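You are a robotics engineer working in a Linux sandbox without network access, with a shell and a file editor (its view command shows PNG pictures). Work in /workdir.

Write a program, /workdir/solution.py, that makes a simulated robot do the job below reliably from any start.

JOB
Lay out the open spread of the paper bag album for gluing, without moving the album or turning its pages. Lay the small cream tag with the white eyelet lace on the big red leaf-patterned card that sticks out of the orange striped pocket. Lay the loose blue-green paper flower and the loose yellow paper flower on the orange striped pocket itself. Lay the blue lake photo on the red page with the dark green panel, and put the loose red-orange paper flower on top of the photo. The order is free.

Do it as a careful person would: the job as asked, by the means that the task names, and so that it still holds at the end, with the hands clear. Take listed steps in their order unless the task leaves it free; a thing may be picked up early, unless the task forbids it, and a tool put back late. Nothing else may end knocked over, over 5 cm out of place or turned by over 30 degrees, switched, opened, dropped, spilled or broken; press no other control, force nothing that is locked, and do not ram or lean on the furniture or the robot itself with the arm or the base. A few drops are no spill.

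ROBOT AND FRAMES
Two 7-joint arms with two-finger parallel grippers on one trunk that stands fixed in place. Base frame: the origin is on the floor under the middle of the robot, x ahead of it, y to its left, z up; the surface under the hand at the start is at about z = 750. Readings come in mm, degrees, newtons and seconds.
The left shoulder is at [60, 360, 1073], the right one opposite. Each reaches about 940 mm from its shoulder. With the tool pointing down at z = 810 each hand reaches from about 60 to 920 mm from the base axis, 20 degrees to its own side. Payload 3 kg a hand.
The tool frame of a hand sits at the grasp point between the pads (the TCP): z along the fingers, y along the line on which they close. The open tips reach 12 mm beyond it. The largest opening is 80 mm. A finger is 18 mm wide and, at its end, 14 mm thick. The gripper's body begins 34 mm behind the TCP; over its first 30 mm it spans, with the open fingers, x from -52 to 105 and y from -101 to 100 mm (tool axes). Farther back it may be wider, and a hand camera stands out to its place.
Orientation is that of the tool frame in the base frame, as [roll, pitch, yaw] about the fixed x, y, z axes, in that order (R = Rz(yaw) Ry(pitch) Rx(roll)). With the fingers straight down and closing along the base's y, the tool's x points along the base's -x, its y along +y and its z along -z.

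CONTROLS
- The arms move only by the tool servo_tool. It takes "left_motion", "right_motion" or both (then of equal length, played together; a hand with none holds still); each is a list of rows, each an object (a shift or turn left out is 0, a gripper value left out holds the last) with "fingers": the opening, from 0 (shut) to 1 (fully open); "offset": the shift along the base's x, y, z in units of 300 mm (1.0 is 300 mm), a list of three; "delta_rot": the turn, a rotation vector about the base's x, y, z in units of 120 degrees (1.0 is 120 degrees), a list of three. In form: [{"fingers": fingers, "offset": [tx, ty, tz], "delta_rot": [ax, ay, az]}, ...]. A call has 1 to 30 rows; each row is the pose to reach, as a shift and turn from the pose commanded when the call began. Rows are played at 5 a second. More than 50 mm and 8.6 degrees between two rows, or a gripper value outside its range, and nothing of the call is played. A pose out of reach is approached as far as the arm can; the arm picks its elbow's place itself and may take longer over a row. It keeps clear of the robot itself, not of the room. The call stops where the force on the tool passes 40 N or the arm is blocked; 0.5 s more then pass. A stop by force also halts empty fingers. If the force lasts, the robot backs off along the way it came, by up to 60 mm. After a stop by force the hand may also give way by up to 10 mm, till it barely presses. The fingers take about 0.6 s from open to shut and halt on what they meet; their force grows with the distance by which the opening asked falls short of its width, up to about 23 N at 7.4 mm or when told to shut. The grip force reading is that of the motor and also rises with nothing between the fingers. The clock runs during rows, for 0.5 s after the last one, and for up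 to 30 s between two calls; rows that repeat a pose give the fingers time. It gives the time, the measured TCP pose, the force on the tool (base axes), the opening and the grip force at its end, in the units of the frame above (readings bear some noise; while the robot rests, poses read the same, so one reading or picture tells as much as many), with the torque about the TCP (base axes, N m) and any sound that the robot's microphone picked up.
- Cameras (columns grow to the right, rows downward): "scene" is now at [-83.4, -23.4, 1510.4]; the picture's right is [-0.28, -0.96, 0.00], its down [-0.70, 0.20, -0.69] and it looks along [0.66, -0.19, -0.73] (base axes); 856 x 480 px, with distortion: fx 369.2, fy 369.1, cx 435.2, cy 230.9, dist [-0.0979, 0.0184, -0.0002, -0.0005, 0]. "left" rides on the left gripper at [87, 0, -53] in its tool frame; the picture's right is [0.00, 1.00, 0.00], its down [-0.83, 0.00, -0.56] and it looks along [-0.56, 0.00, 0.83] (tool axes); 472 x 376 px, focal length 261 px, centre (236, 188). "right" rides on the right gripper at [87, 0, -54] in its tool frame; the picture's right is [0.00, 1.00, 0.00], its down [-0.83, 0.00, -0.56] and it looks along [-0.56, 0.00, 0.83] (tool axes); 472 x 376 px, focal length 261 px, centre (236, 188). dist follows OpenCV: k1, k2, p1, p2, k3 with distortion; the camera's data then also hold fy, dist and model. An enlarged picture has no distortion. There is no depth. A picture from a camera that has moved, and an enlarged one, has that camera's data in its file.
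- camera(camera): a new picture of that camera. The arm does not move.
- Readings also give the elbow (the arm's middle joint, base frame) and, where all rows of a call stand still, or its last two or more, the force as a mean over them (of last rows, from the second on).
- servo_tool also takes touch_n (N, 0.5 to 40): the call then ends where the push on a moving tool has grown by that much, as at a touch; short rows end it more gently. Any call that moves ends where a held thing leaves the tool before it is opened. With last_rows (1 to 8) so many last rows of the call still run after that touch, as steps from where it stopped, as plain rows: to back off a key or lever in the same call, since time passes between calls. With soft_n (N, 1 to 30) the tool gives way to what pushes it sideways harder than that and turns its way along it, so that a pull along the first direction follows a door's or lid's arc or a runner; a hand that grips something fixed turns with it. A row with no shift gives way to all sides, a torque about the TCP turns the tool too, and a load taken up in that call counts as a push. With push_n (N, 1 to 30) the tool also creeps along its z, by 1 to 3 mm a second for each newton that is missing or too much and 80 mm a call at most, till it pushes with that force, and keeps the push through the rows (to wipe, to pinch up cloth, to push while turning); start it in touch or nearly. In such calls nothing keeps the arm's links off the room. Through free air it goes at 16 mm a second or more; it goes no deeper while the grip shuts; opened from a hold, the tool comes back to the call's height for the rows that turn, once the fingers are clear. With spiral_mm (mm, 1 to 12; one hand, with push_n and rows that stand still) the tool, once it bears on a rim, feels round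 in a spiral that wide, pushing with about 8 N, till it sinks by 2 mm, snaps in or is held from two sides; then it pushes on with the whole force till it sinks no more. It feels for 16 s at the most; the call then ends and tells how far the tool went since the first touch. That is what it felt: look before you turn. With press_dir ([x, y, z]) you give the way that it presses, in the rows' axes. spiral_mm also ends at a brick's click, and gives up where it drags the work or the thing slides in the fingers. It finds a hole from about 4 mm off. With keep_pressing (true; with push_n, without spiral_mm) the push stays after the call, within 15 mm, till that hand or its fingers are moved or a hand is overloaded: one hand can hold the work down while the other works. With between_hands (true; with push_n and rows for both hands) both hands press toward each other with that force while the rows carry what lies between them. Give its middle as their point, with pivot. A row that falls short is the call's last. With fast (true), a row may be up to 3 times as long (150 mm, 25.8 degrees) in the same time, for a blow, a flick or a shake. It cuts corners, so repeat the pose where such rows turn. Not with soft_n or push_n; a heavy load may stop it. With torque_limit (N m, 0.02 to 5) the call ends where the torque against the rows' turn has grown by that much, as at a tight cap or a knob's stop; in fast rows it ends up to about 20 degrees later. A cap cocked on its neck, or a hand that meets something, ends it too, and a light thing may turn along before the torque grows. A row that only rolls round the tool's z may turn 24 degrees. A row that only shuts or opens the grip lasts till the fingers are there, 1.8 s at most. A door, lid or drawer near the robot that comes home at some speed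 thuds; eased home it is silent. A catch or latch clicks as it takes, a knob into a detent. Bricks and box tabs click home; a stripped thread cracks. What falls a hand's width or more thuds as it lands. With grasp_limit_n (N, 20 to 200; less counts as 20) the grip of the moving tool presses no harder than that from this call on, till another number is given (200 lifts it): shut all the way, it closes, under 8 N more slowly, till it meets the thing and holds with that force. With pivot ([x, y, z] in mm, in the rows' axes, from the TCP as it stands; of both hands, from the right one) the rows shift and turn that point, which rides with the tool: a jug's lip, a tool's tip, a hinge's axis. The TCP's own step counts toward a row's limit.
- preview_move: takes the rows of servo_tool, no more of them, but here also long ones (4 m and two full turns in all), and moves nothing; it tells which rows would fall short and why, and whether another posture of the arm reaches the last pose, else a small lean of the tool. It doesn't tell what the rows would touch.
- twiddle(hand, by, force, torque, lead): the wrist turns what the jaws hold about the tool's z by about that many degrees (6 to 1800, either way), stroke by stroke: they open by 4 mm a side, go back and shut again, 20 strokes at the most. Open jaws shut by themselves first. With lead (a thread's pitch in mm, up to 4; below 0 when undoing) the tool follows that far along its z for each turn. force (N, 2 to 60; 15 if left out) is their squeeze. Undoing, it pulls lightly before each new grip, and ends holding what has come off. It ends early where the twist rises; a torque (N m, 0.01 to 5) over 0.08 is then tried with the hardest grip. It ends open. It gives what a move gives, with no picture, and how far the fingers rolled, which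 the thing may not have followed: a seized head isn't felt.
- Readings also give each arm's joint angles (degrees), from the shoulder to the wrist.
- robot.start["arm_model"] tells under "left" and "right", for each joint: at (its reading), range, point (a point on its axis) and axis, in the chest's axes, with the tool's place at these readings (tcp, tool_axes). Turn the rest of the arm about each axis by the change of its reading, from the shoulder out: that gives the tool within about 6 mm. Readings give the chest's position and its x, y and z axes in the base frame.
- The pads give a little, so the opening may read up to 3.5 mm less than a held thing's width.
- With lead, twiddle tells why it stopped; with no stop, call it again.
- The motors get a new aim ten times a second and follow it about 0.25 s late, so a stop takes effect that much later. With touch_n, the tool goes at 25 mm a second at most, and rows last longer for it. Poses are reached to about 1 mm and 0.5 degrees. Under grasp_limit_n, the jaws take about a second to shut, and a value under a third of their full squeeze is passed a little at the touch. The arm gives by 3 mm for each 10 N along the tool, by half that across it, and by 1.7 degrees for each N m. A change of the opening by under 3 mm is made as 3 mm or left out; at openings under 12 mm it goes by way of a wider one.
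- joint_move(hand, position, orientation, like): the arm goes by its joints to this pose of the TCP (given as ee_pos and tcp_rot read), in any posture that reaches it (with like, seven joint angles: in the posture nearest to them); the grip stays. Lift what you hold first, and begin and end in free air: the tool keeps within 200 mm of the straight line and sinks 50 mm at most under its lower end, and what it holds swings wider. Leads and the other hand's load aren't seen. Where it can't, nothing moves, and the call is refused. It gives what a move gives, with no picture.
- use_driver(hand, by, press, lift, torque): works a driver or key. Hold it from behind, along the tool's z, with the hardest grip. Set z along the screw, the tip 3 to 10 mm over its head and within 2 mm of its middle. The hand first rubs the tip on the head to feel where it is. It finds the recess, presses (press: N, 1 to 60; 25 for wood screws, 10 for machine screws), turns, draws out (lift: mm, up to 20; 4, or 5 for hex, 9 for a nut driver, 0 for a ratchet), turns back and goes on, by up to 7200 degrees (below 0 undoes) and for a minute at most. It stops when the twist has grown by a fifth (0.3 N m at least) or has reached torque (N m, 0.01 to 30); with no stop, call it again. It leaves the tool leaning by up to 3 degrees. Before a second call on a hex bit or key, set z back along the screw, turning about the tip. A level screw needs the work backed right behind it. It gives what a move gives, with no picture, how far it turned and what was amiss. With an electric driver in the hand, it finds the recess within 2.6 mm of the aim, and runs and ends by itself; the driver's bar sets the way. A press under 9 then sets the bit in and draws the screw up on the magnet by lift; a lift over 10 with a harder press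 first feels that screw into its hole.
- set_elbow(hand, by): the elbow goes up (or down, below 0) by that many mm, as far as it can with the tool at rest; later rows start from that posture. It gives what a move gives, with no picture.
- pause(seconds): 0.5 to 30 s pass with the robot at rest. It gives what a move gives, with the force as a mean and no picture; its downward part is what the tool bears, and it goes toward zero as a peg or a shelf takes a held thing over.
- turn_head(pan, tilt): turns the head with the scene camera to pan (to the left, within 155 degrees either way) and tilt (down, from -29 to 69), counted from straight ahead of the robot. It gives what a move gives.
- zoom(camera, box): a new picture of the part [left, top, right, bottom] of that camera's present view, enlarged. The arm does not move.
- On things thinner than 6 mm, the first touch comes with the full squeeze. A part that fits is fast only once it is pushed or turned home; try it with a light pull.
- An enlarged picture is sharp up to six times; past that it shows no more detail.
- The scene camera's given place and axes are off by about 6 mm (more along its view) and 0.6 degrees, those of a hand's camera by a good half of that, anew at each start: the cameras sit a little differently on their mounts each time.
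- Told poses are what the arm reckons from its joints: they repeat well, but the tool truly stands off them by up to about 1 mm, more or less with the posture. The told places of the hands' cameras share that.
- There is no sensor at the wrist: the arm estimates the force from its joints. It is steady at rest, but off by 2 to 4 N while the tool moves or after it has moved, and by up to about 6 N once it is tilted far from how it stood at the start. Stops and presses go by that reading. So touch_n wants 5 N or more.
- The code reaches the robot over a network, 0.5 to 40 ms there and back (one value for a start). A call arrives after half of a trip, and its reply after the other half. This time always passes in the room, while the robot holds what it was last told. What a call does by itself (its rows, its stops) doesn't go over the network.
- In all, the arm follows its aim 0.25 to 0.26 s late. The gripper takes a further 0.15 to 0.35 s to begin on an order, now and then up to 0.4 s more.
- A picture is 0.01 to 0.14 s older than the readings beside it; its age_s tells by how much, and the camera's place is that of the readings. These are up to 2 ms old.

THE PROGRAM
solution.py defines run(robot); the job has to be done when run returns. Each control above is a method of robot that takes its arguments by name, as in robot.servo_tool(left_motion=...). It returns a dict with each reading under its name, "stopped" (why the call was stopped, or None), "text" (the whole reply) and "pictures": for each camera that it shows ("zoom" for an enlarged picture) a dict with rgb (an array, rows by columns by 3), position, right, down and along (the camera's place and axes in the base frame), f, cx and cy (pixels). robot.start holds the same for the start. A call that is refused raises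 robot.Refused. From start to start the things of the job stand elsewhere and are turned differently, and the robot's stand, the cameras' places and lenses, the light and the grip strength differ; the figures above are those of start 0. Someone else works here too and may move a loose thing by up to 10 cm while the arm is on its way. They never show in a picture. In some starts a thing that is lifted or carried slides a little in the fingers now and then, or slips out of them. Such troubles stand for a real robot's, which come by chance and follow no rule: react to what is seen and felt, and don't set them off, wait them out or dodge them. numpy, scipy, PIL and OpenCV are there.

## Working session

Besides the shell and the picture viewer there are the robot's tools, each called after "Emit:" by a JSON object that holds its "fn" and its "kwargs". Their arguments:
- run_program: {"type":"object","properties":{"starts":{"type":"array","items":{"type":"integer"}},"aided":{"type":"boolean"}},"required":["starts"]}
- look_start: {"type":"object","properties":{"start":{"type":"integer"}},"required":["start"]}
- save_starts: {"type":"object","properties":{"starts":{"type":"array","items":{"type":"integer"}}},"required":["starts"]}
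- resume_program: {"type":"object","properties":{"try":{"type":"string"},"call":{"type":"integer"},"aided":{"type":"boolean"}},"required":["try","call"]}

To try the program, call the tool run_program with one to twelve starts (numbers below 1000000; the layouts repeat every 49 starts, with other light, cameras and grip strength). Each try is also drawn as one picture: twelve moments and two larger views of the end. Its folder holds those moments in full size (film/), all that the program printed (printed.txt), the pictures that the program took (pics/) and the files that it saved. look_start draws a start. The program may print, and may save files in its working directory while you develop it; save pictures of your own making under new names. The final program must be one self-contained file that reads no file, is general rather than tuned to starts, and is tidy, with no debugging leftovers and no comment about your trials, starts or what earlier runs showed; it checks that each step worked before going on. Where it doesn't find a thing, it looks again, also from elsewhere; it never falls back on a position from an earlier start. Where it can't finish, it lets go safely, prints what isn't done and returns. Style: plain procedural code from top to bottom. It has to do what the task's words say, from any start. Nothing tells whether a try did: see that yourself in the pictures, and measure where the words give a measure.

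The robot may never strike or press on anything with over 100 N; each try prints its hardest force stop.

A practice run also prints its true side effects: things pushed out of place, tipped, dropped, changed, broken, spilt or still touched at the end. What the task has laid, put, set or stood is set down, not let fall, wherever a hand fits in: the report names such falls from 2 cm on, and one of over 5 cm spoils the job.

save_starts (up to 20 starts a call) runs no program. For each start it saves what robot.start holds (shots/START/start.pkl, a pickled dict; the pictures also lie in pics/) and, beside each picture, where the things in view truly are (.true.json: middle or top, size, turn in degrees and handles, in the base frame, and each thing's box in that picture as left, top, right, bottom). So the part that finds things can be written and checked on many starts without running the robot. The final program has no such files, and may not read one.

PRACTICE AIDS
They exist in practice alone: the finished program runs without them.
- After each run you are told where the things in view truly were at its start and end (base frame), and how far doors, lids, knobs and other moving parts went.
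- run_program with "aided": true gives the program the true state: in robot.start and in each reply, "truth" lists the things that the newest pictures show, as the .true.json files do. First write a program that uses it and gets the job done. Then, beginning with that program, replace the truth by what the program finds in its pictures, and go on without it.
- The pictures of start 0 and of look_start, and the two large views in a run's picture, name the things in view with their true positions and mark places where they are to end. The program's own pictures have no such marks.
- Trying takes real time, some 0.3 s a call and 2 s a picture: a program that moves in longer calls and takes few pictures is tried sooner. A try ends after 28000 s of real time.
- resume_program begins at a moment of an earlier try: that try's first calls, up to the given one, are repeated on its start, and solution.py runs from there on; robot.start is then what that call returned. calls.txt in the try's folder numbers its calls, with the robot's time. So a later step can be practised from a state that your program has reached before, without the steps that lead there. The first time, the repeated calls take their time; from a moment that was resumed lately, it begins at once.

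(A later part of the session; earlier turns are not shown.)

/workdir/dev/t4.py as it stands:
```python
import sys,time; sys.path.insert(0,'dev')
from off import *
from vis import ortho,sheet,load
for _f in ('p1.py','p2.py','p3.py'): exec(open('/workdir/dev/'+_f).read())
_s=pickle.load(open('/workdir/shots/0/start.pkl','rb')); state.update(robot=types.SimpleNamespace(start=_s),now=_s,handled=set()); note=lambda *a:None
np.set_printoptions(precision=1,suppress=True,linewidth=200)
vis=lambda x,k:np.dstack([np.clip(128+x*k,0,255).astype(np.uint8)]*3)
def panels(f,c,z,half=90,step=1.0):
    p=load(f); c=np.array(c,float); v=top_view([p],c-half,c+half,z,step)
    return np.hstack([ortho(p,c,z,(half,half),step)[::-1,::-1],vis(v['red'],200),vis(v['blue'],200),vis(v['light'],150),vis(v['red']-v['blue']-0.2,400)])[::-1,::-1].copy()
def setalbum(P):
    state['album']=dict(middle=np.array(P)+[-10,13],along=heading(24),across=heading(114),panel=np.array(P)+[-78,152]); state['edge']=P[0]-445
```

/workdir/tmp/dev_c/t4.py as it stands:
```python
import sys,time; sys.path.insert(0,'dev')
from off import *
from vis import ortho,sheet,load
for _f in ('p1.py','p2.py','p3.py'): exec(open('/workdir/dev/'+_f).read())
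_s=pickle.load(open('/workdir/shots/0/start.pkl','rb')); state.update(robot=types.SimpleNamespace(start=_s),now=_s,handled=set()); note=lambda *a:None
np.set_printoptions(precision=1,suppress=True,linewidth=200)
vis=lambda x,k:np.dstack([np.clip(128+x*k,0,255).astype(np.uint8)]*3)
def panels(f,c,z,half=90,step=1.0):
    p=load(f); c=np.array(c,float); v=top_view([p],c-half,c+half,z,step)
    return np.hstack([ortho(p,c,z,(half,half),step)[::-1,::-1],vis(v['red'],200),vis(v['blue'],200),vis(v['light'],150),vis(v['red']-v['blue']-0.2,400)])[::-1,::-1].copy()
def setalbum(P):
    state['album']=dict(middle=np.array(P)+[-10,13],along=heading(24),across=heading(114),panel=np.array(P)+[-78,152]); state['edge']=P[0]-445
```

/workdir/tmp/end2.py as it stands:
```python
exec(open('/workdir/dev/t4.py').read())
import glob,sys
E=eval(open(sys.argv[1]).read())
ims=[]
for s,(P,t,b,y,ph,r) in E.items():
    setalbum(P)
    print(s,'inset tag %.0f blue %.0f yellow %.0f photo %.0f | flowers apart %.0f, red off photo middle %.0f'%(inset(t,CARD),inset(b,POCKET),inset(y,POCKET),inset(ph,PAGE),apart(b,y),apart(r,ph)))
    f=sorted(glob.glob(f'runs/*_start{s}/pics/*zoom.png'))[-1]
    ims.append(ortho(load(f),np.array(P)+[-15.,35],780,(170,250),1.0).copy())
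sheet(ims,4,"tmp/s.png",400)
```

```bash
cd /workdir && cat > tmp/e3.txt <<'E'
{359:((860,17),(877,-75),(847,24),(801,4),(789,156),(789,157)), 360:((810,-33),(839,-103),(825,-10),(776,-32),(734,107),(731,106)), 362:((760,-33),(789,-104),(776,-13),(728,-34),(685,108),(685,107)), 364:((810,-33),(838,-105),(823,-15),(777,-35),(737,103),(737,102)), 366:((810,-33),(840,-102),(827,-12),(780,-33),(736,106),(732,106)), 367:((810,-83),(845,-152),(829,-62),(781,-82),(737,59),(737,58)), 369:((810,-33),(836,-87),(828,-11),(784,-31),(736,112),(739,116)), 371:((860,-33),(882,-122),(853,-25),(808,-45),(788,106),(793,106)), 373:((810,-33),(842,-103),(825,-12),(776,-34),(734,105),(732,104)), 374:((860,-33),(871,-108),(848,-23),(800,-44),(784,107),(782,105)), 376:((760,-33),(790,-106),(774,-11),(729,-31),(686,107),(686,108))}
E
python3 tmp/end2.py tmp/e3.txt; ls runs | tail -14
```

```text
359 inset tag 33 blue 34 yellow 23 photo 60 | flowers apart 50, red off photo middle 1
360 inset tag 48 blue 37 yellow 37 photo 63 | flowers apart 54, red off photo middle 3
362 inset tag 47 blue 34 yellow 34 photo 63 | flowers apart 52, red off photo middle 1
364 inset tag 47 blue 33 yellow 34 photo 58 | flowers apart 50, red off photo middle 1
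366 inset tag 49 blue 34 yellow 34 photo 61 | flowers apart 51, red off photo middle 4
367 inset tag 47 blue 34 yellow 35 photo 63 | flowers apart 52, red off photo middle 1
369 inset tag 34 blue 35 yellow 34 photo 67 | flowers apart 48, red off photo middle 5
371 inset tag 34 blue 32 yellow 29 photo 60 | flowers apart 49, red off photo middle 5
373 inset tag 47 blue 35 yellow 35 photo 61 | flowers apart 54, red off photo middle 2
374 inset tag 47 blue 36 yellow 23 photo 63 | flowers apart 52, red off photo middle 3
376 inset tag 45 blue 36 yellow 36 photo 62 | flowers apart 49, red off photo middle 1
054_start250
054_start350
054_start355
055_start359
055_start360
055_start362
055_start364
055_start366
055_start367
055_start369
055_start371
055_start373
055_start374
055_start376
```

View /workdir/tmp/s.png

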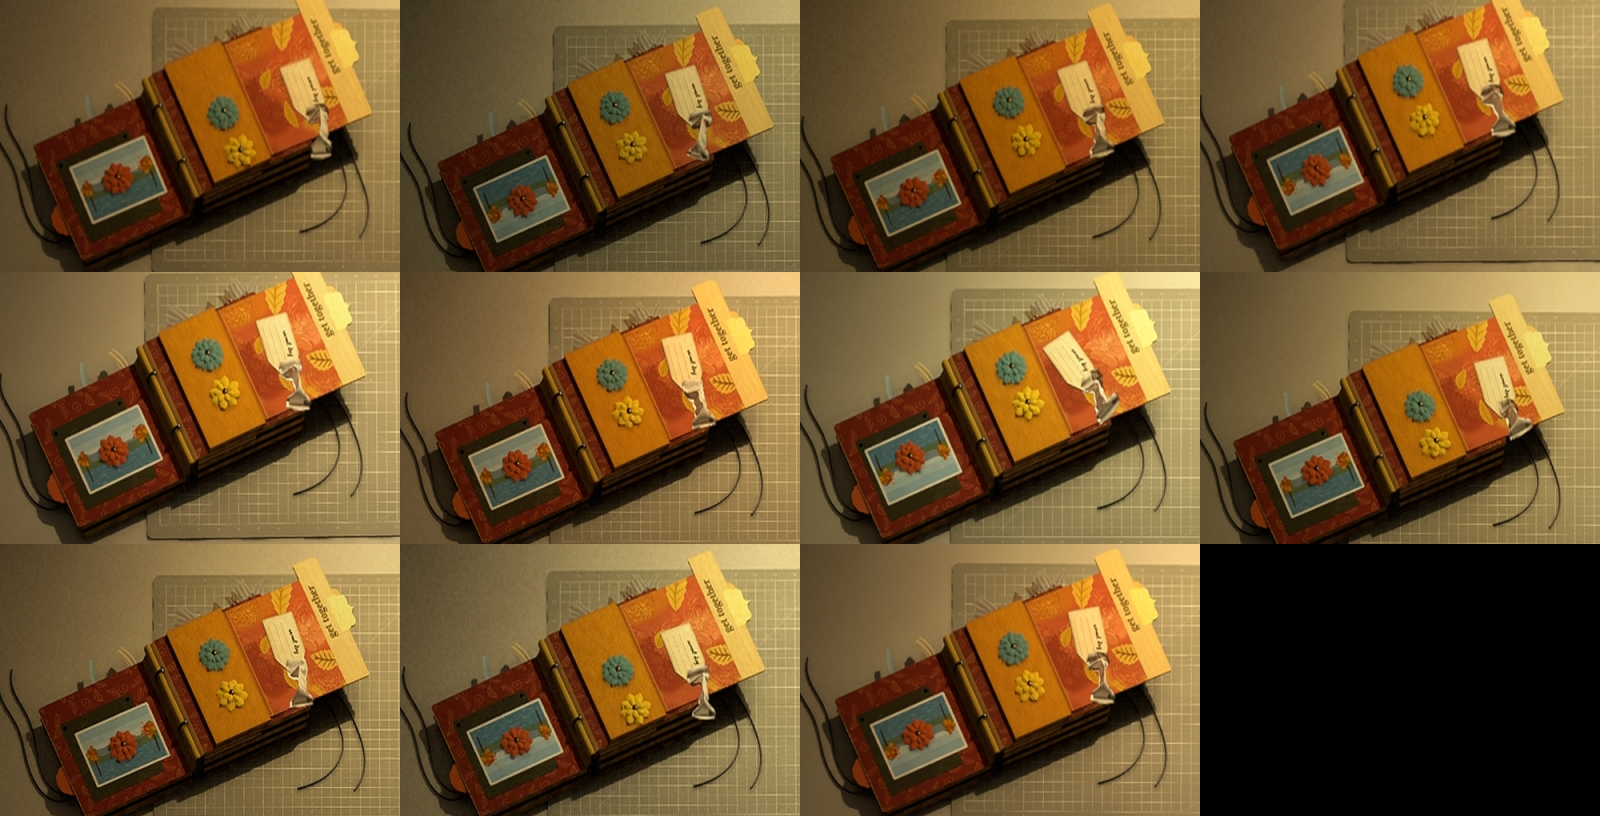

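```bash
cd /workdir && ls runs/055_start360 runs/055_start360/film; cat runs/055_start360/printed.txt; grep -n -i "stop" runs/055_start360/calls.txt | head; head -5 runs/055_start360/calls.txt | cut -c1-300
```

```text
runs/055_start360:
calls.txt
film
film.png
pics
printed.txt
solution.py

runs/055_start360/film:
00_0s.png
01_12s.png
02_35s.png
03_60s.png
04_81s.png
05_105s.png
06_126s.png
07_153s.png
08_184s.png
09_233s.png
10_278s.png
11_313s.png
photo: stopped in row 6 (left hand): the force on the tool passed its limit at 40 N (the readings are from after the stop); the commanded pose is now the measured one
All five things lie in their places.
1 2.0 s joint_move
2 4.0 s joint_move
3 5.1 s turn_head
4 5.1 s camera
5 5.1 s zoom
```

Emit:
{"fn": "run_program", "kwargs": {"starts": [377,378,380,381,382,383,384,385,386,387,389]}}

```text
start 377: the program ran to its end; ended at 295 s after 169 calls; force stops 0; side effects: none; picture: runs/056_start377/film.png
truly, at the start (base frame, mm): paper flower middle [506.0, -29.0, 752.0], turned -142.0 degrees; striped album page middle [860.0, -83.0, 782.0], turned to -0.0 degrees (shut 0.0, open 180.0); lace tag middle [507.0, -222.0, 751.0], turned -108.0 degrees; floral pull-out card middle [904.0, -162.0, 784.0], turned -66.0 degrees; old lake photo middle [583.0, 352.0, 750.0], turned 4.0 degrees; red album page middle [794.0, 63.0, 766.0], turned to 180.5 degrees (shut 0.0, open 180.0); paper flower middle [441.0, -111.0, 752.0], turned 93.0 degrees; paper flower middle [443.0, -41.0, 752.0], turned -72.0 degrees; eyelet lace middle [493.0, -273.0, 754.0], its own corners [[488.0, -244.0, 759.0], [469.0, -291.0, 754.0], [496.0, -304.0, 755.0], [516.0, -252.0, 757.0]], 72% lying open; chipboard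 card middle [745.0, 295.0, 750.0], turned -87.0 degrees; album tie middle [793.0, 181.0, 752.0]; journal card middle [785.0, 79.0, 766.0], turned 114.0 degrees; album tie middle [812.0, 173.0, 752.0]; album cover middle [792.0, 63.0, 756.0], turned to 180.5 degrees (shut 0.0, open 180.0); chipboard card middle [840.0, 300.0, 750.0], turned -94.0 degrees; chipboard tag middle [735.0, 430.0, 750.0], turned -2.0 degrees
truly, at the end (base frame, mm): paper flower middle [871.0, -68.0, 790.0], turned -160.0 degrees; striped album page middle [860.0, -83.0, 782.0], turned to -0.0 degrees (shut 0.0, open 180.0); lace tag middle [886.0, -165.0, 785.0], turned -163.0 degrees; floral pull-out card middle [904.0, -162.0, 784.0], turned -66.0 degrees; old lake photo middle [788.0, 58.0, 769.0], turned -67.0 degrees; red album page middle [794.0, 63.0, 766.0], turned to 180.5 degrees (shut 0.0, open 180.0); paper flower middle [828.0, -88.0, 790.0], turned 81.0 degrees; paper flower middle [790.0, 59.0, 772.0], turned -40.0 degrees; colored pencil middle [535.0, 684.0, 753.0], turned -117.0 degrees; colored pencil middle [548.0, 751.0, 753.0], turned -103.0 degrees; colored pencil middle [556.0, 794.0, 753.0], turned -97.0 degrees; rubber stamp middle [725.0, -525.0, 764.0], turned -84.0 degrees; torn blotted tag middle [728.0, 565.0, 750.0], turned -76.0 degrees; chipboard tag middle [735.0, 430.0, 750.0], turned -2.0 degrees
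truly, parts that move: striped album page turns from 0 (shut) to 180 (open) degrees: -0 at the start, -0 to -0 on the way, -0 at the end; red album page turns from 0 (shut) to 180 (open) degrees: 180.5 at the start, 180.5 to 180.5 on the way, 180.5 at the end; album cover turns from 0 (shut) to 180 (open) degrees: 180.5 at the start, 180.5 to 180.5 on the way, 180.5 at the end; olive album page turns from 0 (shut) to 180 (open) degrees: -0 at the start, -0 to -0 on the way, -0 at the end; brown album page turns from 0 (shut) to 180 (open) degrees: -0 at the start, -0 to -0 on the way, -0 at the end
All five things lie in their places.

start 378: the program ran to its end; ended at 344 s after 199 calls; force stops 0; side effects: none; picture: runs/056_start378/film.png
truly, at the start (base frame, mm): paper flower middle [554.0, 245.0, 752.0], turned 106.0 degrees; striped album page middle [860.0, 17.0, 782.0], turned to -0.0 degrees (shut 0.0, open 180.0); lace tag middle [561.0, -94.0, 751.0], turned -76.0 degrees; floral pull-out card middle [904.0, -61.0, 784.0], turned -66.0 degrees; old lake photo middle [572.0, 429.0, 750.0], turned 122.0 degrees; red album page middle [794.0, 163.0, 766.0], turned to 180.5 degrees (shut 0.0, open 180.0); paper flower middle [659.0, -319.0, 752.0], turned -154.0 degrees; paper flower middle [440.0, 24.0, 752.0], turned 105.0 degrees; eyelet lace middle [576.0, -145.0, 754.0], its own corners [[556.0, -123.0, 759.0], [565.0, -173.0, 754.0], [595.0, -170.0, 755.0], [585.0, -115.0, 757.0]], 72% lying open; chipboard card middle [745.0, 395.0, 750.0], turned -87.0 degrees; journal card middle [785.0, 180.0, 766.0], turned 114.0 degrees; album tie middle [793.0, 281.0, 752.0]; album cover middle [792.0, 163.0, 756.0], turned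 to 180.5 degrees (shut 0.0, open 180.0); album tie middle [812.0, 274.0, 752.0]; album tie middle [809.0, -107.0, 753.0]; chipboard tag middle [735.0, 530.0, 750.0], turned -2.0 degrees
truly, at the end (base frame, mm): paper flower middle [847.0, 27.0, 790.0], turned 118.0 degrees; striped album page middle [860.0, 17.0, 782.0], turned to -0.0 degrees (shut 0.0, open 180.0); lace tag middle [868.0, -51.0, 786.0], turned -151.0 degrees; floral pull-out card middle [904.0, -61.0, 784.0], turned -66.0 degrees; old lake photo middle [784.0, 158.0, 769.0], turned 114.0 degrees; red album page middle [794.0, 163.0, 766.0], turned to 180.5 degrees (shut 0.0, open 180.0); paper flower middle [799.0, 7.0, 790.0], turned -130.0 degrees; paper flower middle [783.0, 160.0, 772.0], turned 123.0 degrees; colored pencil middle [535.0, 784.0, 753.0], turned -117.0 degrees; chipboard offcut middle [542.0, -798.0, 752.0], turned -42.0 degrees; chipboard offcut middle [540.0, -800.0, 750.0], turned -78.0 degrees; embosser crank middle [748.0, -690.0, 867.0], turned to 0.0 degrees (shut 0.0, open 1800.0); chipboard offcut middle [552.0, -808.0, 751.0], turned -112.0 degrees; rubber stamp middle [725.0, -425.0, 764.0], turned -84.0 degrees; chipboard tag middle [735.0, 530.0, 750.0], turned -2.0 degrees; colored pencil middle [548.0, 851.0, 753.0], turned -103.0 degrees
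truly, parts that move: striped album page turns from 0 (shut) to 180 (open) degrees: -0 at the start, -0 to -0 on the way, -0 at the end; red album page turns from 0 (shut) to 180 (open) degrees: 180.5 at the start, 180.5 to 180.5 on the way, 180.5 at the end; album cover turns from 0 (shut) to 180 (open) degrees: 180.5 at the start, 179.4 to 180.5 on the way, 180.5 at the end; embosser crank turns from 0 (shut) to 1800 (open) degrees: 0 at the start, 0 to 0 on the way, 0 at the end; olive album page turns from 0 (shut) to 180 (open) degrees: -0 at the start, -0 to -0 on the way, -0 at the end; brown album page turns from 0 (shut) to 180 (open) degrees: -0 at the start, -0 to -0 on the way, -0 at the end
photo: it slipped out of the fingers
All five things lie in their places.

start 380: the program ran to its end; ended at 293 s after 161 calls; force stops 0; side effects: none; picture: runs/056_start380/film.png
truly, at the start (base frame, mm): paper flower middle [486.0, 124.0, 752.0], turned -175.0 degrees; striped album page middle [810.0, -33.0, 782.0], turned to -0.0 degrees (shut 0.0, open 180.0); lace tag middle [448.0, -283.0, 751.0], turned -179.0 degrees; floral pull-out card middle [854.0, -112.0, 784.0], turned -66.0 degrees; old lake photo middle [559.0, 352.0, 750.0], turned 121.0 degrees; red album page middle [744.0, 113.0, 766.0], turned to 180.5 degrees (shut 0.0, open 180.0); paper flower middle [502.0, 9.0, 752.0], turned 112.0 degrees; paper flower middle [454.0, -85.0, 752.0], turned 149.0 degrees; album tie middle [743.0, 231.0, 752.0]; journal card middle [735.0, 129.0, 766.0], turned 114.0 degrees; chipboard card middle [695.0, 345.0, 750.0], turned -87.0 degrees; album tie middle [762.0, 223.0, 752.0]; album cover middle [742.0, 113.0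, 756.0], turned to 180.5 degrees (shut 0.0, open 180.0); album tie middle [759.0, -157.0, 753.0]; eyelet lace middle [394.0, -287.0, 754.0], its own corners [[420.0, -272.0, 759.0], [370.0, -271.0, 754.0], [366.0, -300.0, 755.0], [422.0, -302.0, 757.0]], 72% lying open; album tie middle [778.0, -180.0, 753.0]
truly, at the end (base frame, mm): paper flower middle [825.0, -13.0, 790.0], turned 161.0 degrees; striped album page middle [810.0, -33.0, 782.0], turned to -0.0 degrees (shut 0.0, open 180.0); lace tag middle [836.0, -101.0, 786.0], turned -154.0 degrees; floral pull-out card middle [853.0, -110.0, 784.0], turned -66.0 degrees; old lake photo middle [740.0, 106.0, 769.0], turned 112.0 degrees; red album page middle [743.0, 113.0, 766.0], turned to 180.5 degrees (shut 0.0, open 180.0); paper flower middle [778.0, -33.0, 790.0], turned 97.0 degrees; paper flower middle [742.0, 108.0, 772.0], turned -169.0 degrees; colored pencil middle [485.0, 734.0, 753.0], turned -117.0 degrees; rubber stamp middle [675.0, -475.0, 764.0], turned -84.0 degrees; colored pencil middle [498.0, 801.0, 753.0], turned -103.0 degrees; embosser crank middle [697.0, -740.0, 867.0], turned to 0.0 degrees (shut 0.0, open 1800.0); torn blotted tag middle [678.0, 615.0, 750.0], turned -76.0 degrees; chipboard tag middle [685.0, 480.0, 750.0], turned -2.0 degrees; colored pencil middle [506.0, 844.0, 753.0], turned -97.0 degrees; chipboard offcut middle [492.0, -848.0, 752.0], turned -42.0 degrees
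truly, parts that move: striped album page turns from 0 (shut) to 180 (open) degrees: -0 at the start, -0 to -0 on the way, -0 at the end; red album page turns from 0 (shut) to 180 (open) degrees: 180.5 at the start, 180.5 to 180.5 on the way, 180.5 at the end; album cover turns from 0 (shut) to 180 (open) degrees: 180.5 at the start, 179.6 to 180.5 on the way, 180.5 at the end; embosser crank turns from 0 (shut) to 1800 (open) degrees: 0 at the start, 0 to 0 on the way, 0 at the end; olive album page turns from 0 (shut) to 180 (open) degrees: -0 at the start, -0 to -0 on the way, -0 at the end; brown album page turns from 0 (shut) to 180 (open) degrees: -0 at the start, -0 to -0 on the way, -0 at the end
All five things lie in their places.

start 381: the program ran to its end; ended at 264 s after 146 calls; force stops 0; side effects: none; picture: runs/056_start381/film.png
truly, at the start (base frame, mm): paper flower middle [608.0, -180.0, 752.0], turned 161.0 degrees; striped album page middle [860.0, -33.0, 782.0], turned to -0.0 degrees (shut 0.0, open 180.0); lace tag middle [495.0, -473.0, 751.0], turned 34.0 degrees; floral pull-out card middle [904.0, -111.0, 784.0], turned -66.0 degrees; old lake photo middle [502.0, 80.0, 750.0], turned 158.0 degrees; red album page middle [794.0, 113.0, 766.0], turned to 180.5 degrees (shut 0.0, open 180.0); paper flower middle [644.0, -108.0, 752.0], turned -108.0 degrees; paper flower middle [488.0, -191.0, 752.0], turned 94.0 degrees; eyelet lace middle [539.0, -441.0, 754.0], its own corners [[524.0, -467.0, 759.0], [568.0, -442.0, 754.0], [555.0, -415.0, 755.0], [507.0, -443.0, 757.0]], 73% lying open; journal card middle [785.0, 130.0, 766.0], turned 114.0 degrees; album tie middle [793.0, 231.0, 752.0]; album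 cover middle [792.0, 113.0, 756.0], turned to 180.5 degrees (shut 0.0, open 180.0); album tie middle [812.0, 224.0, 752.0]; chipboard card middle [745.0, 345.0, 750.0], turned -87.0 degrees; rubber stamp middle [725.0, -475.0, 764.0], turned -84.0 degrees; chipboard card middle [840.0, 350.0, 750.0], turned -94.0 degrees
truly, at the end (base frame, mm): paper flower middle [846.0, -23.0, 790.0], turned 166.0 degrees; striped album page middle [860.0, -33.0, 782.0], turned to -0.0 degrees (shut 0.0, open 180.0); lace tag middle [871.0, -113.0, 785.0], turned -170.0 degrees; floral pull-out card middle [904.0, -111.0, 784.0], turned -66.0 degrees; old lake photo middle [782.0, 108.0, 769.0], turned 114.0 degrees; red album page middle [794.0, 113.0, 766.0], turned to 180.5 degrees (shut 0.0, open 180.0); paper flower middle [795.0, -45.0, 790.0], turned -108.0 degrees; paper flower middle [780.0, 107.0, 772.0], turned 144.0 degrees; colored pencil middle [535.0, 734.0, 753.0], turned -117.0 degrees; colored pencil middle [548.0, 801.0, 753.0], turned -103.0 degrees; rubber stamp middle [725.0, -475.0, 764.0], turned -84.0 degrees; embosser crank middle [748.0, -740.0, 867.0], turned to 0.0 degrees (shut 0.0, open 1800.0); chipboard offcut middle [542.0, -848.0, 752.0], turned -42.0 degrees; torn blotted tag middle [728.0, 615.0, 750.0], turned -76.0 degrees; chipboard offcut middle [540.0, -850.0, 750.0], turned -78.0 degrees; colored pencil middle [555.0, 845.0, 753.0], turned -97.0 degrees
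truly, parts that move: striped album page turns from 0 (shut) to 180 (open) degrees: -0 at the start, -0 to -0 on the way, -0 at the end; red album page turns from 0 (shut) to 180 (open) degrees: 180.5 at the start, 180.5 to 180.5 on the way, 180.5 at the end; album cover turns from 0 (shut) to 180 (open) degrees: 180.5 at the start, 179.3 to 180.5 on the way, 180.5 at the end; embosser crank turns from 0 (shut) to 1800 (open) degrees: 0 at the start, 0 to 0 on the way, 0 at the end; olive album page turns from 0 (shut) to 180 (open) degrees: -0 at the start, -0 to -0 on the way, -0 at the end; brown album page turns from 0 (shut) to 180 (open) degrees: -0 at the start, -0 to -0 on the way, -0 at the end; embosser bed slides from 0 (shut) to 188 (open) mm: 0 at the start, 0 to 0 on the way, 0 at the end; embosser pressure plate turns from 0 (shut) to 105 (open) degrees: -0 at the start, -0 to -0 on the way, -0 at the end
All five things lie in their places.

start 382: the program ran to its end; ended at 301 s after 167 calls; force stops 0; side effects: none; picture: runs/056_start382/film.png
truly, at the start (base frame, mm): paper flower middle [554.0, 45.0, 752.0], turned 138.0 degrees; striped album page middle [760.0, -33.0, 782.0], turned to -0.0 degrees (shut 0.0, open 180.0); lace tag middle [543.0, -427.0, 751.0], turned -139.0 degrees; floral pull-out card middle [804.0, -111.0, 784.0], turned -66.0 degrees; old lake photo middle [424.0, 308.0, 750.0], turned 125.0 degrees; red album page middle [694.0, 113.0, 766.0], turned to 180.5 degrees (shut 0.0, open 180.0); paper flower middle [410.0, -86.0, 752.0], turned 59.0 degrees; paper flower middle [488.0, 87.0, 752.0], turned -97.0 degrees; journal card middle [685.0, 130.0, 766.0], turned 114.0 degrees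; album tie middle [693.0, 231.0, 752.0]; chipboard card middle [645.0, 345.0, 750.0], turned -87.0 degrees; eyelet lace middle [503.0, -464.0, 754.0], its own corners [[514.0, -436.0, 759.0], [474.0, -467.0, 754.0], [490.0, -492.0, 755.0], [535.0, -458.0, 757.0]], 72% lying open; rubber stamp middle [625.0, -475.0, 764.0], turned -84.0 degrees; album tie middle [712.0, 224.0, 752.0]; album cover middle [692.0, 113.0, 756.0], turned to 180.5 degrees (shut 0.0, open 180.0); album tie middle [709.0, -157.0, 753.0]
truly, at the end (base frame, mm): paper flower middle [780.0, -13.0, 790.0], turned 170.0 degrees; striped album page middle [760.0, -33.0, 782.0], turned to -0.0 degrees (shut 0.0, open 180.0); lace tag middle [793.0, -106.0, 785.0], turned -164.0 degrees; floral pull-out card middle [804.0, -111.0, 784.0], turned -66.0 degrees; old lake photo middle [689.0, 106.0, 769.0], turned 113.0 degrees; red album page middle [694.0, 113.0, 766.0], turned to 180.5 degrees (shut 0.0, open 180.0); paper flower middle [736.0, -30.0, 790.0], turned 47.0 degrees; paper flower middle [693.0, 106.0, 772.0], turned -109.0 degrees; colored pencil middle [435.0, 734.0, 753.0], turned -117.0 degrees; rubber stamp middle [625.0, -475.0, 764.0], turned -84.0 degrees; embosser crank middle [648.0, -740.0, 867.0], turned to 0.0 degrees (shut 0.0, open 1800.0); torn blotted tag middle [628.0, 615.0, 750.0], turned -76.0 degrees; chipboard tag middle [635.0, 480.0, 750.0], turned -2.0 degrees; colored pencil middle [448.0, 801.0, 753.0], turned -103.0 degrees; rubber stamp middle [685.0, -472.0, 764.0], turned -95.0 degrees; colored pencil middle [455.0, 845.0, 753.0], turned -97.0 degrees
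truly, parts that move: striped album page turns from 0 (shut) to 180 (open) degrees: -0 at the start, -0 to -0 on the way, -0 at the end; red album page turns from 0 (shut) to 180 (open) degrees: 180.5 at the start, 180.5 to 180.5 on the way, 180.5 at the end; album cover turns from 0 (shut) to 180 (open) degrees: 180.5 at the start, 179.9 to 180.5 on the way, 180.5 at the end; embosser crank turns from 0 (shut) to 1800 (open) degrees: 0 at the start, 0 to 0 on the way, 0 at the end; olive album page turns from 0 (shut) to 180 (open) degrees: -0 at the start, -0 to -0 on the way, -0 at the end; brown album page turns from 0 (shut) to 180 (open) degrees: -0 at the start, -0 to -0 on the way, -0 at the end; embosser pressure plate turns from 0 (shut) to 105 (open) degrees: -0 at the start, -0 to -0 on the way, -0 at the end; embosser bed slides from 0 (shut) to 188 (open) mm: 0 at the start, 0 to 0 on the way, 0 at the end
All five things lie in their places.

start 383: the program ran to its end; ended at 270 s after 152 calls; force stops 0; side effects: none; picture: runs/056_start383/film.png
truly, at the start (base frame, mm): paper flower middle [626.0, -70.0, 752.0], turned -74.0 degrees; striped album page middle [860.0, -83.0, 782.0], turned to -0.0 degrees (shut 0.0, open 180.0); lace tag middle [579.0, -427.0, 751.0], turned 91.0 degrees; floral pull-out card middle [904.0, -161.0, 784.0], turned -66.0 degrees; old lake photo middle [593.0, 196.0, 750.0], turned 51.0 degrees; red album page middle [794.0, 63.0, 766.0], turned to 180.5 degrees (shut 0.0, open 180.0); paper flower middle [460.0, -104.0, 752.0], turned -67.0 degrees; paper flower middle [547.0, -185.0, 752.0], turned -14.0 degrees; eyelet lace middle [577.0, -373.0, 754.0], its own corners [[591.0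, -400.0, 759.0], [593.0, -349.0, 754.0], [564.0, -345.0, 755.0], [561.0, -401.0, 757.0]], 72% lying open; journal card middle [785.0, 80.0, 766.0], turned 114.0 degrees; chipboard card middle [745.0, 295.0, 750.0], turned -87.0 degrees; album tie middle [793.0, 181.0, 752.0]; album cover middle [792.0, 63.0, 756.0], turned to 180.5 degrees (shut 0.0, open 180.0); album tie middle [812.0, 174.0, 752.0]; rubber stamp middle [725.0, -525.0, 764.0], turned -84.0 degrees; album tie middle [809.0, -207.0, 753.0]
truly, at the end (base frame, mm): paper flower middle [865.0, -65.0, 790.0], turned -87.0 degrees; striped album page middle [860.0, -83.0, 782.0], turned to -0.0 degrees (shut 0.0, open 180.0); lace tag middle [889.0, -156.0, 785.0], turned -175.0 degrees; floral pull-out card middle [904.0, -160.0, 784.0], turned -65.0 degrees; old lake photo middle [787.0, 55.0, 769.0], turned -66.0 degrees; red album page middle [793.0, 62.0, 766.0], turned to 180.5 degrees (shut 0.0, open 180.0); paper flower middle [816.0, -87.0, 790.0], turned -79.0 degrees; paper flower middle [784.0, 53.0, 772.0], turned 33.0 degrees; colored pencil middle [535.0, 684.0, 753.0], turned -117.0 degrees; colored pencil middle [548.0, 751.0, 753.0], turned -103.0 degrees; colored pencil middle [555.0, 795.0, 753.0], turned -97.0 degrees; rubber stamp middle [725.0, -525.0, 764.0], turned -84.0 degrees; torn blotted tag middle [728.0, 565.0, 750.0], turned -76.0 degrees; chipboard tag middle [735.0, 430.0, 750.0], turned -2.0 degrees
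truly, parts that move: striped album page turns from 0 (shut) to 180 (open) degrees: -0 at the start, -0 to -0 on the way, -0 at the end; red album page turns from 0 (shut) to 180 (open) degrees: 180.5 at the start, 180.5 to 180.5 on the way, 180.5 at the end; album cover turns from 0 (shut) to 180 (open) degrees: 180.5 at the start, 179.8 to 180.5 on the way, 180.5 at the end; olive album page turns from 0 (shut) to 180 (open) degrees: -0 at the start, -0 to -0 on the way, -0 at the end; brown album page turns from 0 (shut) to 180 (open) degrees: -0 at the start, -0 to -0 on the way, -0 at the end
All five things lie in their places.

start 384: the program ran to its end; ended at 274 s after 147 calls; force stops 0; side effects: none; picture: runs/056_start384/film.png
truly, at the start (base frame, mm): paper flower middle [411.0, 209.0, 752.0], turned 157.0 degrees; striped album page middle [810.0, -33.0, 782.0], turned to -0.0 degrees (shut 0.0, open 180.0); lace tag middle [477.0, -323.0, 751.0], turned -49.0 degrees; floral pull-out card middle [854.0, -112.0, 784.0], turned -66.0 degrees; old lake photo middle [518.0, 422.0, 750.0], turned 107.0 degrees; red album page middle [744.0, 113.0, 766.0], turned to 180.5 degrees (shut 0.0, open 180.0); paper flower middle [507.0, -224.0, 752.0], turned 151.0 degrees; paper flower middle [559.0, 35.0, 752.0], turned -177.0 degrees; eyelet lace middle [514.0, -363.0, 754.0], its own corners [[486.0, -352.0, 759.0], [517.0, -392.0, 754.0], [542.0, -376.0, 755.0], [508.0, -331.0, 757.0]], 72% lying open; album tie middle [759.0, -157.0, 753.0]; album tie middle [778.0, -180.0, 753.0]; journal card middle [735.0, 129.0, 766.0], turned 114.0 degrees; grid craft mat middle [809.0, -179.0, 751.0], turned -90.0 degrees;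 album cover middle [742.0, 113.0, 756.0], turned to 180.5 degrees (shut 0.0, open 180.0); rubber stamp middle [675.0, -475.0, 764.0], turned -84.0 degrees; album tie middle [743.0, 231.0, 752.0]
truly, at the end (base frame, mm): paper flower middle [824.0, -12.0, 790.0], turned 125.0 degrees; striped album page middle [810.0, -33.0, 782.0], turned to -0.0 degrees (shut 0.0, open 180.0); lace tag middle [841.0, -100.0, 786.0], turned -159.0 degrees; floral pull-out card middle [853.0, -110.0, 784.0], turned -66.0 degrees; old lake photo middle [740.0, 106.0, 769.0], turned 114.0 degrees; red album page middle [743.0, 112.0, 766.0], turned to 180.5 degrees (shut 0.0, open 180.0); paper flower middle [779.0, -33.0, 790.0], turned 159.0 degrees; paper flower middle [741.0, 106.0, 772.0], turned -144.0 degrees; colored pencil middle [485.0, 734.0, 753.0], turned -117.0 degrees; rubber stamp middle [675.0, -475.0, 764.0], turned -84.0 degrees; colored pencil middle [498.0, 801.0, 753.0], turned -103.0 degrees; embosser crank middle [697.0, -740.0, 867.0], turned to 0.0 degrees (shut 0.0, open 1800.0); torn blotted tag middle [678.0, 615.0, 750.0], turned -76.0 degrees; chipboard tag middle [685.0, 480.0, 750.0], turned -2.0 degrees; chipboard offcut middle [492.0, -848.0, 752.0], turned -42.0 degrees; colored pencil middle [506.0, 844.0, 753.0], turned -97.0 degrees
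truly, parts that move: striped album page turns from 0 (shut) to 180 (open) degrees: -0 at the start, -0 to -0 on the way, -0 at the end; red album page turns from 0 (shut) to 180 (open) degrees: 180.5 at the start, 180.5 to 180.5 on the way, 180.5 at the end; album cover turns from 0 (shut) to 180 (open) degrees: 180.5 at the start, 180 to 180.5 on the way, 180.5 at the end; embosser crank turns from 0 (shut) to 1800 (open) degrees: 0 at the start, 0 to 0 on the way, 0 at the end; olive album page turns from 0 (shut) to 180 (open) degrees: -0 at the start, -0 to -0 on the way, -0 at the end; brown album page turns from 0 (shut) to 180 (open) degrees: -0 at the start, -0 to -0 on the way, -0 at the end
All five things lie in their places.

start 385: the program ran to its end; ended at 264 s after 146 calls; force stops 0; side effects: none; picture: runs/056_start385/film.png
truly, at the start (base frame, mm): paper flower middle [626.0, 199.0, 752.0], turned 29.0 degrees; striped album page middle [810.0, -33.0, 782.0], turned to -0.0 degrees (shut 0.0, open 180.0); lace tag middle [438.0, -238.0, 751.0], turned 144.0 degrees; floral pull-out card middle [854.0, -112.0, 784.0], turned -66.0 degrees; old lake photo middle [428.0, 32.0, 750.0], turned 92.0 degrees; red album page middle [744.0, 113.0, 766.0], turned to 180.5 degrees (shut 0.0, open 180.0); paper flower middle [571.0, -182.0, 752.0], turned -19.0 degrees; paper flower middle [534.0, -252.0, 752.0], turned -104.0 degrees; eyelet lace middle [394.0, -208.0, 754.0], its own corners [[423.0, -212.0, 759.0], [384.0, -180.0, 754.0], [363.0, -201.0, 755.0], [406.0, -237.0, 757.0]], 72% lying open; chipboard card middle [695.0, 345.0, 750.0], turned -87.0 degrees; journal card middle [735.0, 129.0, 766.0],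 turned 114.0 degrees; album tie middle [743.0, 231.0, 752.0]; album tie middle [759.0, -157.0, 753.0]; album cover middle [742.0, 113.0, 756.0], turned to 180.5 degrees (shut 0.0, open 180.0); album tie middle [762.0, 223.0, 752.0]; rubber stamp middle [675.0, -475.0, 764.0], turned -84.0 degrees
truly, at the end (base frame, mm): paper flower middle [827.0, -13.0, 790.0], turned 59.0 degrees; striped album page middle [810.0, -33.0, 782.0], turned to -0.0 degrees (shut 0.0, open 180.0); lace tag middle [843.0, -110.0, 785.0], turned -167.0 degrees; floral pull-out card middle [854.0, -111.0, 784.0], turned -66.0 degrees; old lake photo middle [740.0, 104.0, 769.0], turned 113.0 degrees; red album page middle [744.0, 113.0, 766.0], turned to 180.5 degrees (shut 0.0, open 180.0); paper flower middle [780.0, -33.0, 790.0], turned -12.0 degrees; paper flower middle [743.0, 104.0, 772.0], turned -53.0 degrees; colored pencil middle [485.0, 734.0, 753.0], turned -117.0 degrees; rubber stamp middle [675.0, -475.0, 764.0], turned -84.0 degrees; colored pencil middle [498.0, 801.0, 753.0], turned -103.0 degrees; embosser crank middle [697.0, -740.0, 867.0], turned to 0.0 degrees (shut 0.0, open 1800.0); torn blotted tag middle [678.0, 615.0, 750.0], turned -76.0 degrees; chipboard tag middle [685.0, 480.0, 750.0], turned -2.0 degrees; colored pencil middle [506.0, 844.0, 753.0], turned -97.0 degrees; chipboard offcut middle [492.0, -848.0, 752.0], turned -42.0 degrees
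truly, parts that move: striped album page turns from 0 (shut) to 180 (open) degrees: -0 at the start, -0 to -0 on the way, -0 at the end; red album page turns from 0 (shut) to 180 (open) degrees: 180.5 at the start, 180.5 to 180.5 on the way, 180.5 at the end; album cover turns from 0 (shut) to 180 (open) degrees: 180.5 at the start, 180.2 to 180.5 on the way, 180.5 at the end; embosser crank turns from 0 (shut) to 1800 (open) degrees: 0 at the start, 0 to 0 on the way, 0 at the end; olive album page turns from 0 (shut) to 180 (open) degrees: -0 at the start, -0 to -0 on the way, -0 at the end; brown album page turns from 0 (shut) to 180 (open) degrees: -0 at the start, -0 to -0 on the way, -0 at the end
All five things lie in their places.

start 386: the program ran to its end; ended at 329 s after 187 calls; force stops 0; side effects: none; picture: runs/056_start386/film.png
truly, at the start (base frame, mm): paper flower middle [476.0, -125.0, 752.0], turned 162.0 degrees; striped album page middle [810.0, -83.0, 782.0], turned to -0.0 degrees (shut 0.0, open 180.0); lace tag middle [393.0, -148.0, 751.0], turned 93.0 degrees; floral pull-out card middle [854.0, -162.0, 784.0], turned -66.0 degrees; old lake photo middle [484.0, 135.0, 750.0], turned -25.0 degrees; red album page middle [744.0, 63.0, 766.0], turned to 180.5 degrees (shut 0.0, open 180.0); paper flower middle [531.0, -412.0, 752.0], turned 87.0 degrees; paper flower middle [594.0, 130.0, 752.0], turned 23.0 degrees; album tie middle [759.0, -207.0, 753.0]; eyelet lace middle [389.0, -95.0, 754.0], its own corners [[404.0, -120.0, 759.0], [404.0, -70.0, 754.0], [375.0, -67.0, 755.0], [374.0, -123.0, 757.0]], 71% lying open; album tie middle [778.0, -230.0, 753.0]; chipboard card middle [695.0, 295.0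, 750.0], turned -87.0 degrees; grid craft mat middle [809.0, -229.0, 751.0], turned -90.0 degrees; album tie middle [743.0, 181.0, 752.0]; journal card middle [735.0, 79.0, 766.0], turned 114.0 degrees; olive album page middle [807.0, -83.0, 773.0], turned to -0.0 degrees (shut 0.0, open 180.0)
truly, at the end (base frame, mm): paper flower middle [829.0, -62.0, 790.0], turned 166.0 degrees; striped album page middle [810.0, -83.0, 782.0], turned to -0.0 degrees (shut 0.0, open 180.0); lace tag middle [844.0, -158.0, 785.0], turned -174.0 degrees; floral pull-out card middle [854.0, -161.0, 784.0], turned -66.0 degrees; old lake photo middle [739.0, 58.0, 769.0], turned -67.0 degrees; red album page middle [744.0, 63.0, 766.0], turned to 180.5 degrees (shut 0.0, open 180.0); paper flower middle [782.0, -83.0, 790.0], turned 125.0 degrees; paper flower middle [740.0, 60.0, 772.0], turned 29.0 degrees; colored pencil middle [485.0, 684.0, 753.0], turned -117.0 degrees; colored pencil middle [498.0, 751.0, 753.0], turned -103.0 degrees; rubber stamp middle [675.0, -525.0, 764.0], turned -84.0 degrees; colored pencil middle [506.0, 794.0, 753.0], turned -97.0 degrees; torn blotted tag middle [678.0, 565.0, 750.0], turned -76.0 degrees; chipboard tag middle [685.0, 430.0, 750.0], turned -2.0 degrees; embosser crank middle [697.0, -790.0, 867.0], turned to 0.0 degrees (shut 0.0, open 1800.0); rubber stamp middle [735.0, -522.0, 764.0], turned -95.0 degrees
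truly, parts that move: striped album page turns from 0 (shut) to 180 (open) degrees: -0 at the start, -0 to -0 on the way, -0 at the end; red album page turns from 0 (shut) to 180 (open) degrees: 180.5 at the start, 180.5 to 180.5 on the way, 180.5 at the end; olive album page turns from 0 (shut) to 180 (open) degrees: -0 at the start, -0 to -0 on the way, -0 at the end; embosser crank turns from 0 (shut) to 1800 (open) degrees: 0 at the start, 0 to 0 on the way, 0 at the end; album cover turns from 0 (shut) to 180 (open) degrees: 180.5 at the start, 179.5 to 180.5 on the way, 180.5 at the end; brown album page turns from 0 (shut) to 180 (open) degrees: -0 at the start, -0 to -0 on the way, -0 at the end
yellow flower: it slipped out of the fingers
photo: it slipped out of the fingers
All five things lie in their places.

start 387: the program ran to its end; ended at 280 s after 152 calls; force stops 0; side effects: none; picture: runs/056_start387/film.png
truly, at the start (base frame, mm): paper flower middle [561.0, 25.0, 752.0], turned 78.0 degrees; striped album page middle [860.0, -33.0, 782.0], turned to -0.0 degrees (shut 0.0, open 180.0); lace tag middle [557.0, -124.0, 751.0], turned 3.0 degrees; floral pull-out card middle [904.0, -112.0, 784.0], turned -66.0 degrees; old lake photo middle [640.0, 336.0, 750.0], turned -92.0 degrees; red album page middle [794.0, 113.0, 766.0], turned to 180.5 degrees (shut 0.0, open 180.0); paper flower middle [468.0, -11.0, 752.0], turned -170.0 degrees; paper flower middle [678.0, 185.0, 752.0], turned 27.0 degrees; eyelet lace middle [611.0, -119.0, 754.0], its own corners [[585.0, -134.0, 759.0], [636.0, -134.0, 754.0], [638.0, -105.0, 755.0], [582.0, -104.0, 757.0]], 72% lying open; album tie middle [809.0, -157.0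, 753.0]; album tie middle [828.0, -180.0, 753.0]; chipboard card middle [745.0, 345.0, 750.0], turned -87.0 degrees; journal card middle [785.0, 129.0, 766.0], turned 114.0 degrees; album tie middle [793.0, 231.0, 752.0]; grid craft mat middle [859.0, -179.0, 751.0], turned -90.0 degrees
truly, at the end (base frame, mm): paper flower middle [849.0, -23.0, 790.0], turned 62.0 degrees; striped album page middle [860.0, -33.0, 782.0], turned to -0.0 degrees (shut 0.0, open 180.0); lace tag middle [873.0, -108.0, 788.0], turned -164.0 degrees; floral pull-out card middle [903.0, -111.0, 784.0], turned -66.0 degrees; old lake photo middle [786.0, 112.0, 769.0], turned 114.0 degrees; red album page middle [794.0, 113.0, 766.0], turned to 180.5 degrees (shut 0.0, open 180.0); paper flower middle [804.0, -43.0, 790.0], turned 172.0 degrees; paper flower middle [784.0, 114.0, 772.0], turned 57.0 degrees; colored pencil middle [535.0, 734.0, 753.0], turned -117.0 degrees; colored pencil middle [548.0, 801.0, 753.0], turned -103.0 degrees; rubber stamp middle [725.0, -475.0, 764.0], turned -84.0 degrees; embosser crank middle [747.0, -740.0, 867.0], turned to 0.0 degrees (shut 0.0, open 1800.0); chipboard offcut middle [542.0, -848.0, 752.0], turned -42.0 degrees; torn blotted tag middle [728.0, 615.0, 750.0], turned -76.0 degrees; chipboard offcut middle [540.0, -850.0, 750.0], turned -78.0 degrees; colored pencil middle [556.0, 844.0, 753.0], turned -97.0 degrees
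truly, parts that move: striped album page turns from 0 (shut) to 180 (open) degrees: -0 at the start, -0 to -0 on the way, -0 at the end; red album page turns from 0 (shut) to 180 (open) degrees: 180.5 at the start, 180.5 to 180.5 on the way, 180.5 at the end; embosser crank turns from 0 (shut) to 1800 (open) degrees: 0 at the start, 0 to 0 on the way, 0 at the end; album cover turns from 0 (shut) to 180 (open) degrees: 180.5 at the start, 179.1 to 180.5 on the way, 180.5 at the end; olive album page turns from 0 (shut) to 180 (open) degrees: -0 at the start, -0 to -0 on the way, -0 at the end; brown album page turns from 0 (shut) to 180 (open) degrees: -0 at the start, -0 to -0 on the way, -0 at the end
All five things lie in their places.

start 389: the program ran to its end; ended at 276 s after 154 calls; force stops 0; side effects: none; picture: runs/056_start389/film.png
truly, at the start (base frame, mm): paper flower middle [545.0, 122.0, 752.0], turned -74.0 degrees; striped album page middle [760.0, -33.0, 782.0], turned to -0.0 degrees (shut 0.0, open 180.0); lace tag middle [355.0, -107.0, 751.0], turned -72.0 degrees; floral pull-out card middle [804.0, -112.0, 784.0], turned -66.0 degrees; old lake photo middle [355.0, 182.0, 750.0], turned -3.0 degrees; red album page middle [694.0, 113.0, 766.0], turned to 180.5 degrees (shut 0.0, open 180.0); paper flower middle [441.0, 30.0, 752.0], turned 95.0 degrees; paper flower middle [458.0, -130.0, 752.0], turned -86.0 degrees; album tie middle [693.0, 231.0, 752.0]; journal card middle [685.0, 129.0, 766.0], turned 114.0 degrees; album tie middle [712.0, 223.0, 752.0]; chipboard card middle [645.0, 345.0, 750.0], turned -87.0 degrees; album cover middle [692.0, 113.0, 756.0], turned to 180.5 degrees (shut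 0.0, open 180.0); album tie middle [709.0, -157.0, 753.0]; album tie middle [728.0, -180.0, 753.0]; chipboard card middle [740.0, 350.0, 750.0], turned -94.0 degrees
truly, at the end (base frame, mm): paper flower middle [776.0, -13.0, 790.0], turned -92.0 degrees; striped album page middle [760.0, -33.0, 782.0], turned to -0.0 degrees (shut 0.0, open 180.0); lace tag middle [788.0, -104.0, 786.0], turned -159.0 degrees; floral pull-out card middle [804.0, -110.0, 784.0], turned -66.0 degrees; old lake photo middle [686.0, 107.0, 769.0], turned -66.0 degrees; red album page middle [693.0, 112.0, 766.0], turned to 180.5 degrees (shut 0.0, open 180.0); paper flower middle [725.0, -36.0, 790.0], turned 134.0 degrees; paper flower middle [687.0, 106.0, 772.0], turned -79.0 degrees; colored pencil middle [435.0, 734.0, 753.0], turned -117.0 degrees; rubber stamp middle [625.0, -475.0, 764.0], turned -84.0 degrees; embosser crank middle [647.0, -740.0, 867.0], turned to 0.0 degrees (shut 0.0, open 1800.0); torn blotted tag middle [628.0, 615.0, 750.0], turned -76.0 degrees; chipboard tag middle [635.0, 480.0, 750.0], turned -2.0 degrees; colored pencil middle [448.0, 801.0, 753.0], turned -103.0 degrees; rubber stamp middle [685.0, -472.0, 764.0], turned -95.0 degrees; colored pencil middle [456.0, 844.0, 753.0], turned -97.0 degrees
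truly, parts that move: striped album page turns from 0 (shut) to 180 (open) degrees: -0 at the start, -0 to -0 on the way, -0 at the end; red album page turns from 0 (shut) to 180 (open) degrees: 180.5 at the start, 180.5 to 180.5 on the way, 180.5 at the end; album cover turns from 0 (shut) to 180 (open) degrees: 180.5 at the start, 179.5 to 180.5 on the way, 180.5 at the end; olive album page turns from 0 (shut) to 180 (open) degrees: -0 at the start, -0 to -0 on the way, -0 at the end; brown album page turns from 0 (shut) to 180 (open) degrees: -0 at the start, -0 to -0 on the way, -0 at the end; embosser crank turns from 0 (shut) to 1800 (open) degrees: 0 at the start, 0 to 0 on the way, 0 at the end
All five things lie in their places.
```

```bash
cd /workdir && cat > tmp/e4.txt <<'E'
{377:((860,-83),(886,-165),(871,-68),(828,-88),(788,58),(790,59)),
378:((860,17),(868,-51),(847,27),(799,7),(784,158),(783,160)),
380:((810,-33),(836,-101),(825,-13),(778,-33),(740,106),(742,108)),
381:((860,-33),(871,-113),(846,-23),(795,-45),(782,108),(780,107)),
382:((760,-33),(793,-106),(780,-13),(736,-30),(689,106),(693,106)),
383:((860,-83),(889,-156),(865,-65),(816,-87),(787,55),(784,53)),
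384:((810,-33),(841,-100),(824,-12),(779,-33),(740,106),(741,106)),
385:((810,-33),(843,-110),(827,-13),(780,-33),(740,104),(743,104)),
386:((810,-83),(844,-158),(829,-62),(782,-83),(739,58),(740,60)),
387:((860,-33),(873,-108),(849,-23),(804,-43),(786,112),(784,114)),
389:((760,-33),(788,-104),(776,-13),(725,-36),(686,107),(687,106))}
E
python3 tmp/end2.py tmp/e4.txt
```

```text
377 inset tag 39 blue 31 yellow 31 photo 62 | flowers apart 47, red off photo middle 2
378 inset tag 39 blue 36 yellow 22 photo 64 | flowers apart 52, red off photo middle 2
380 inset tag 47 blue 34 yellow 35 photo 60 | flowers apart 51, red off photo middle 3
381 inset tag 46 blue 37 yellow 18 photo 65 | flowers apart 56, red off photo middle 2
382 inset tag 44 blue 32 yellow 35 photo 60 | flowers apart 47, red off photo middle 4
383 inset tag 46 blue 36 yellow 36 photo 60 | flowers apart 54, red off photo middle 4
384 inset tag 48 blue 36 yellow 35 photo 60 | flowers apart 50, red off photo middle 1
385 inset tag 40 blue 33 yellow 34 photo 58 | flowers apart 51, red off photo middle 3
386 inset tag 42 blue 34 yellow 33 photo 62 | flowers apart 51, red off photo middle 2
387 inset tag 48 blue 36 yellow 27 photo 67 | flowers apart 49, red off photo middle 3
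389 inset tag 48 blue 34 yellow 34 photo 62 | flowers apart 56, red off photo middle 1
```

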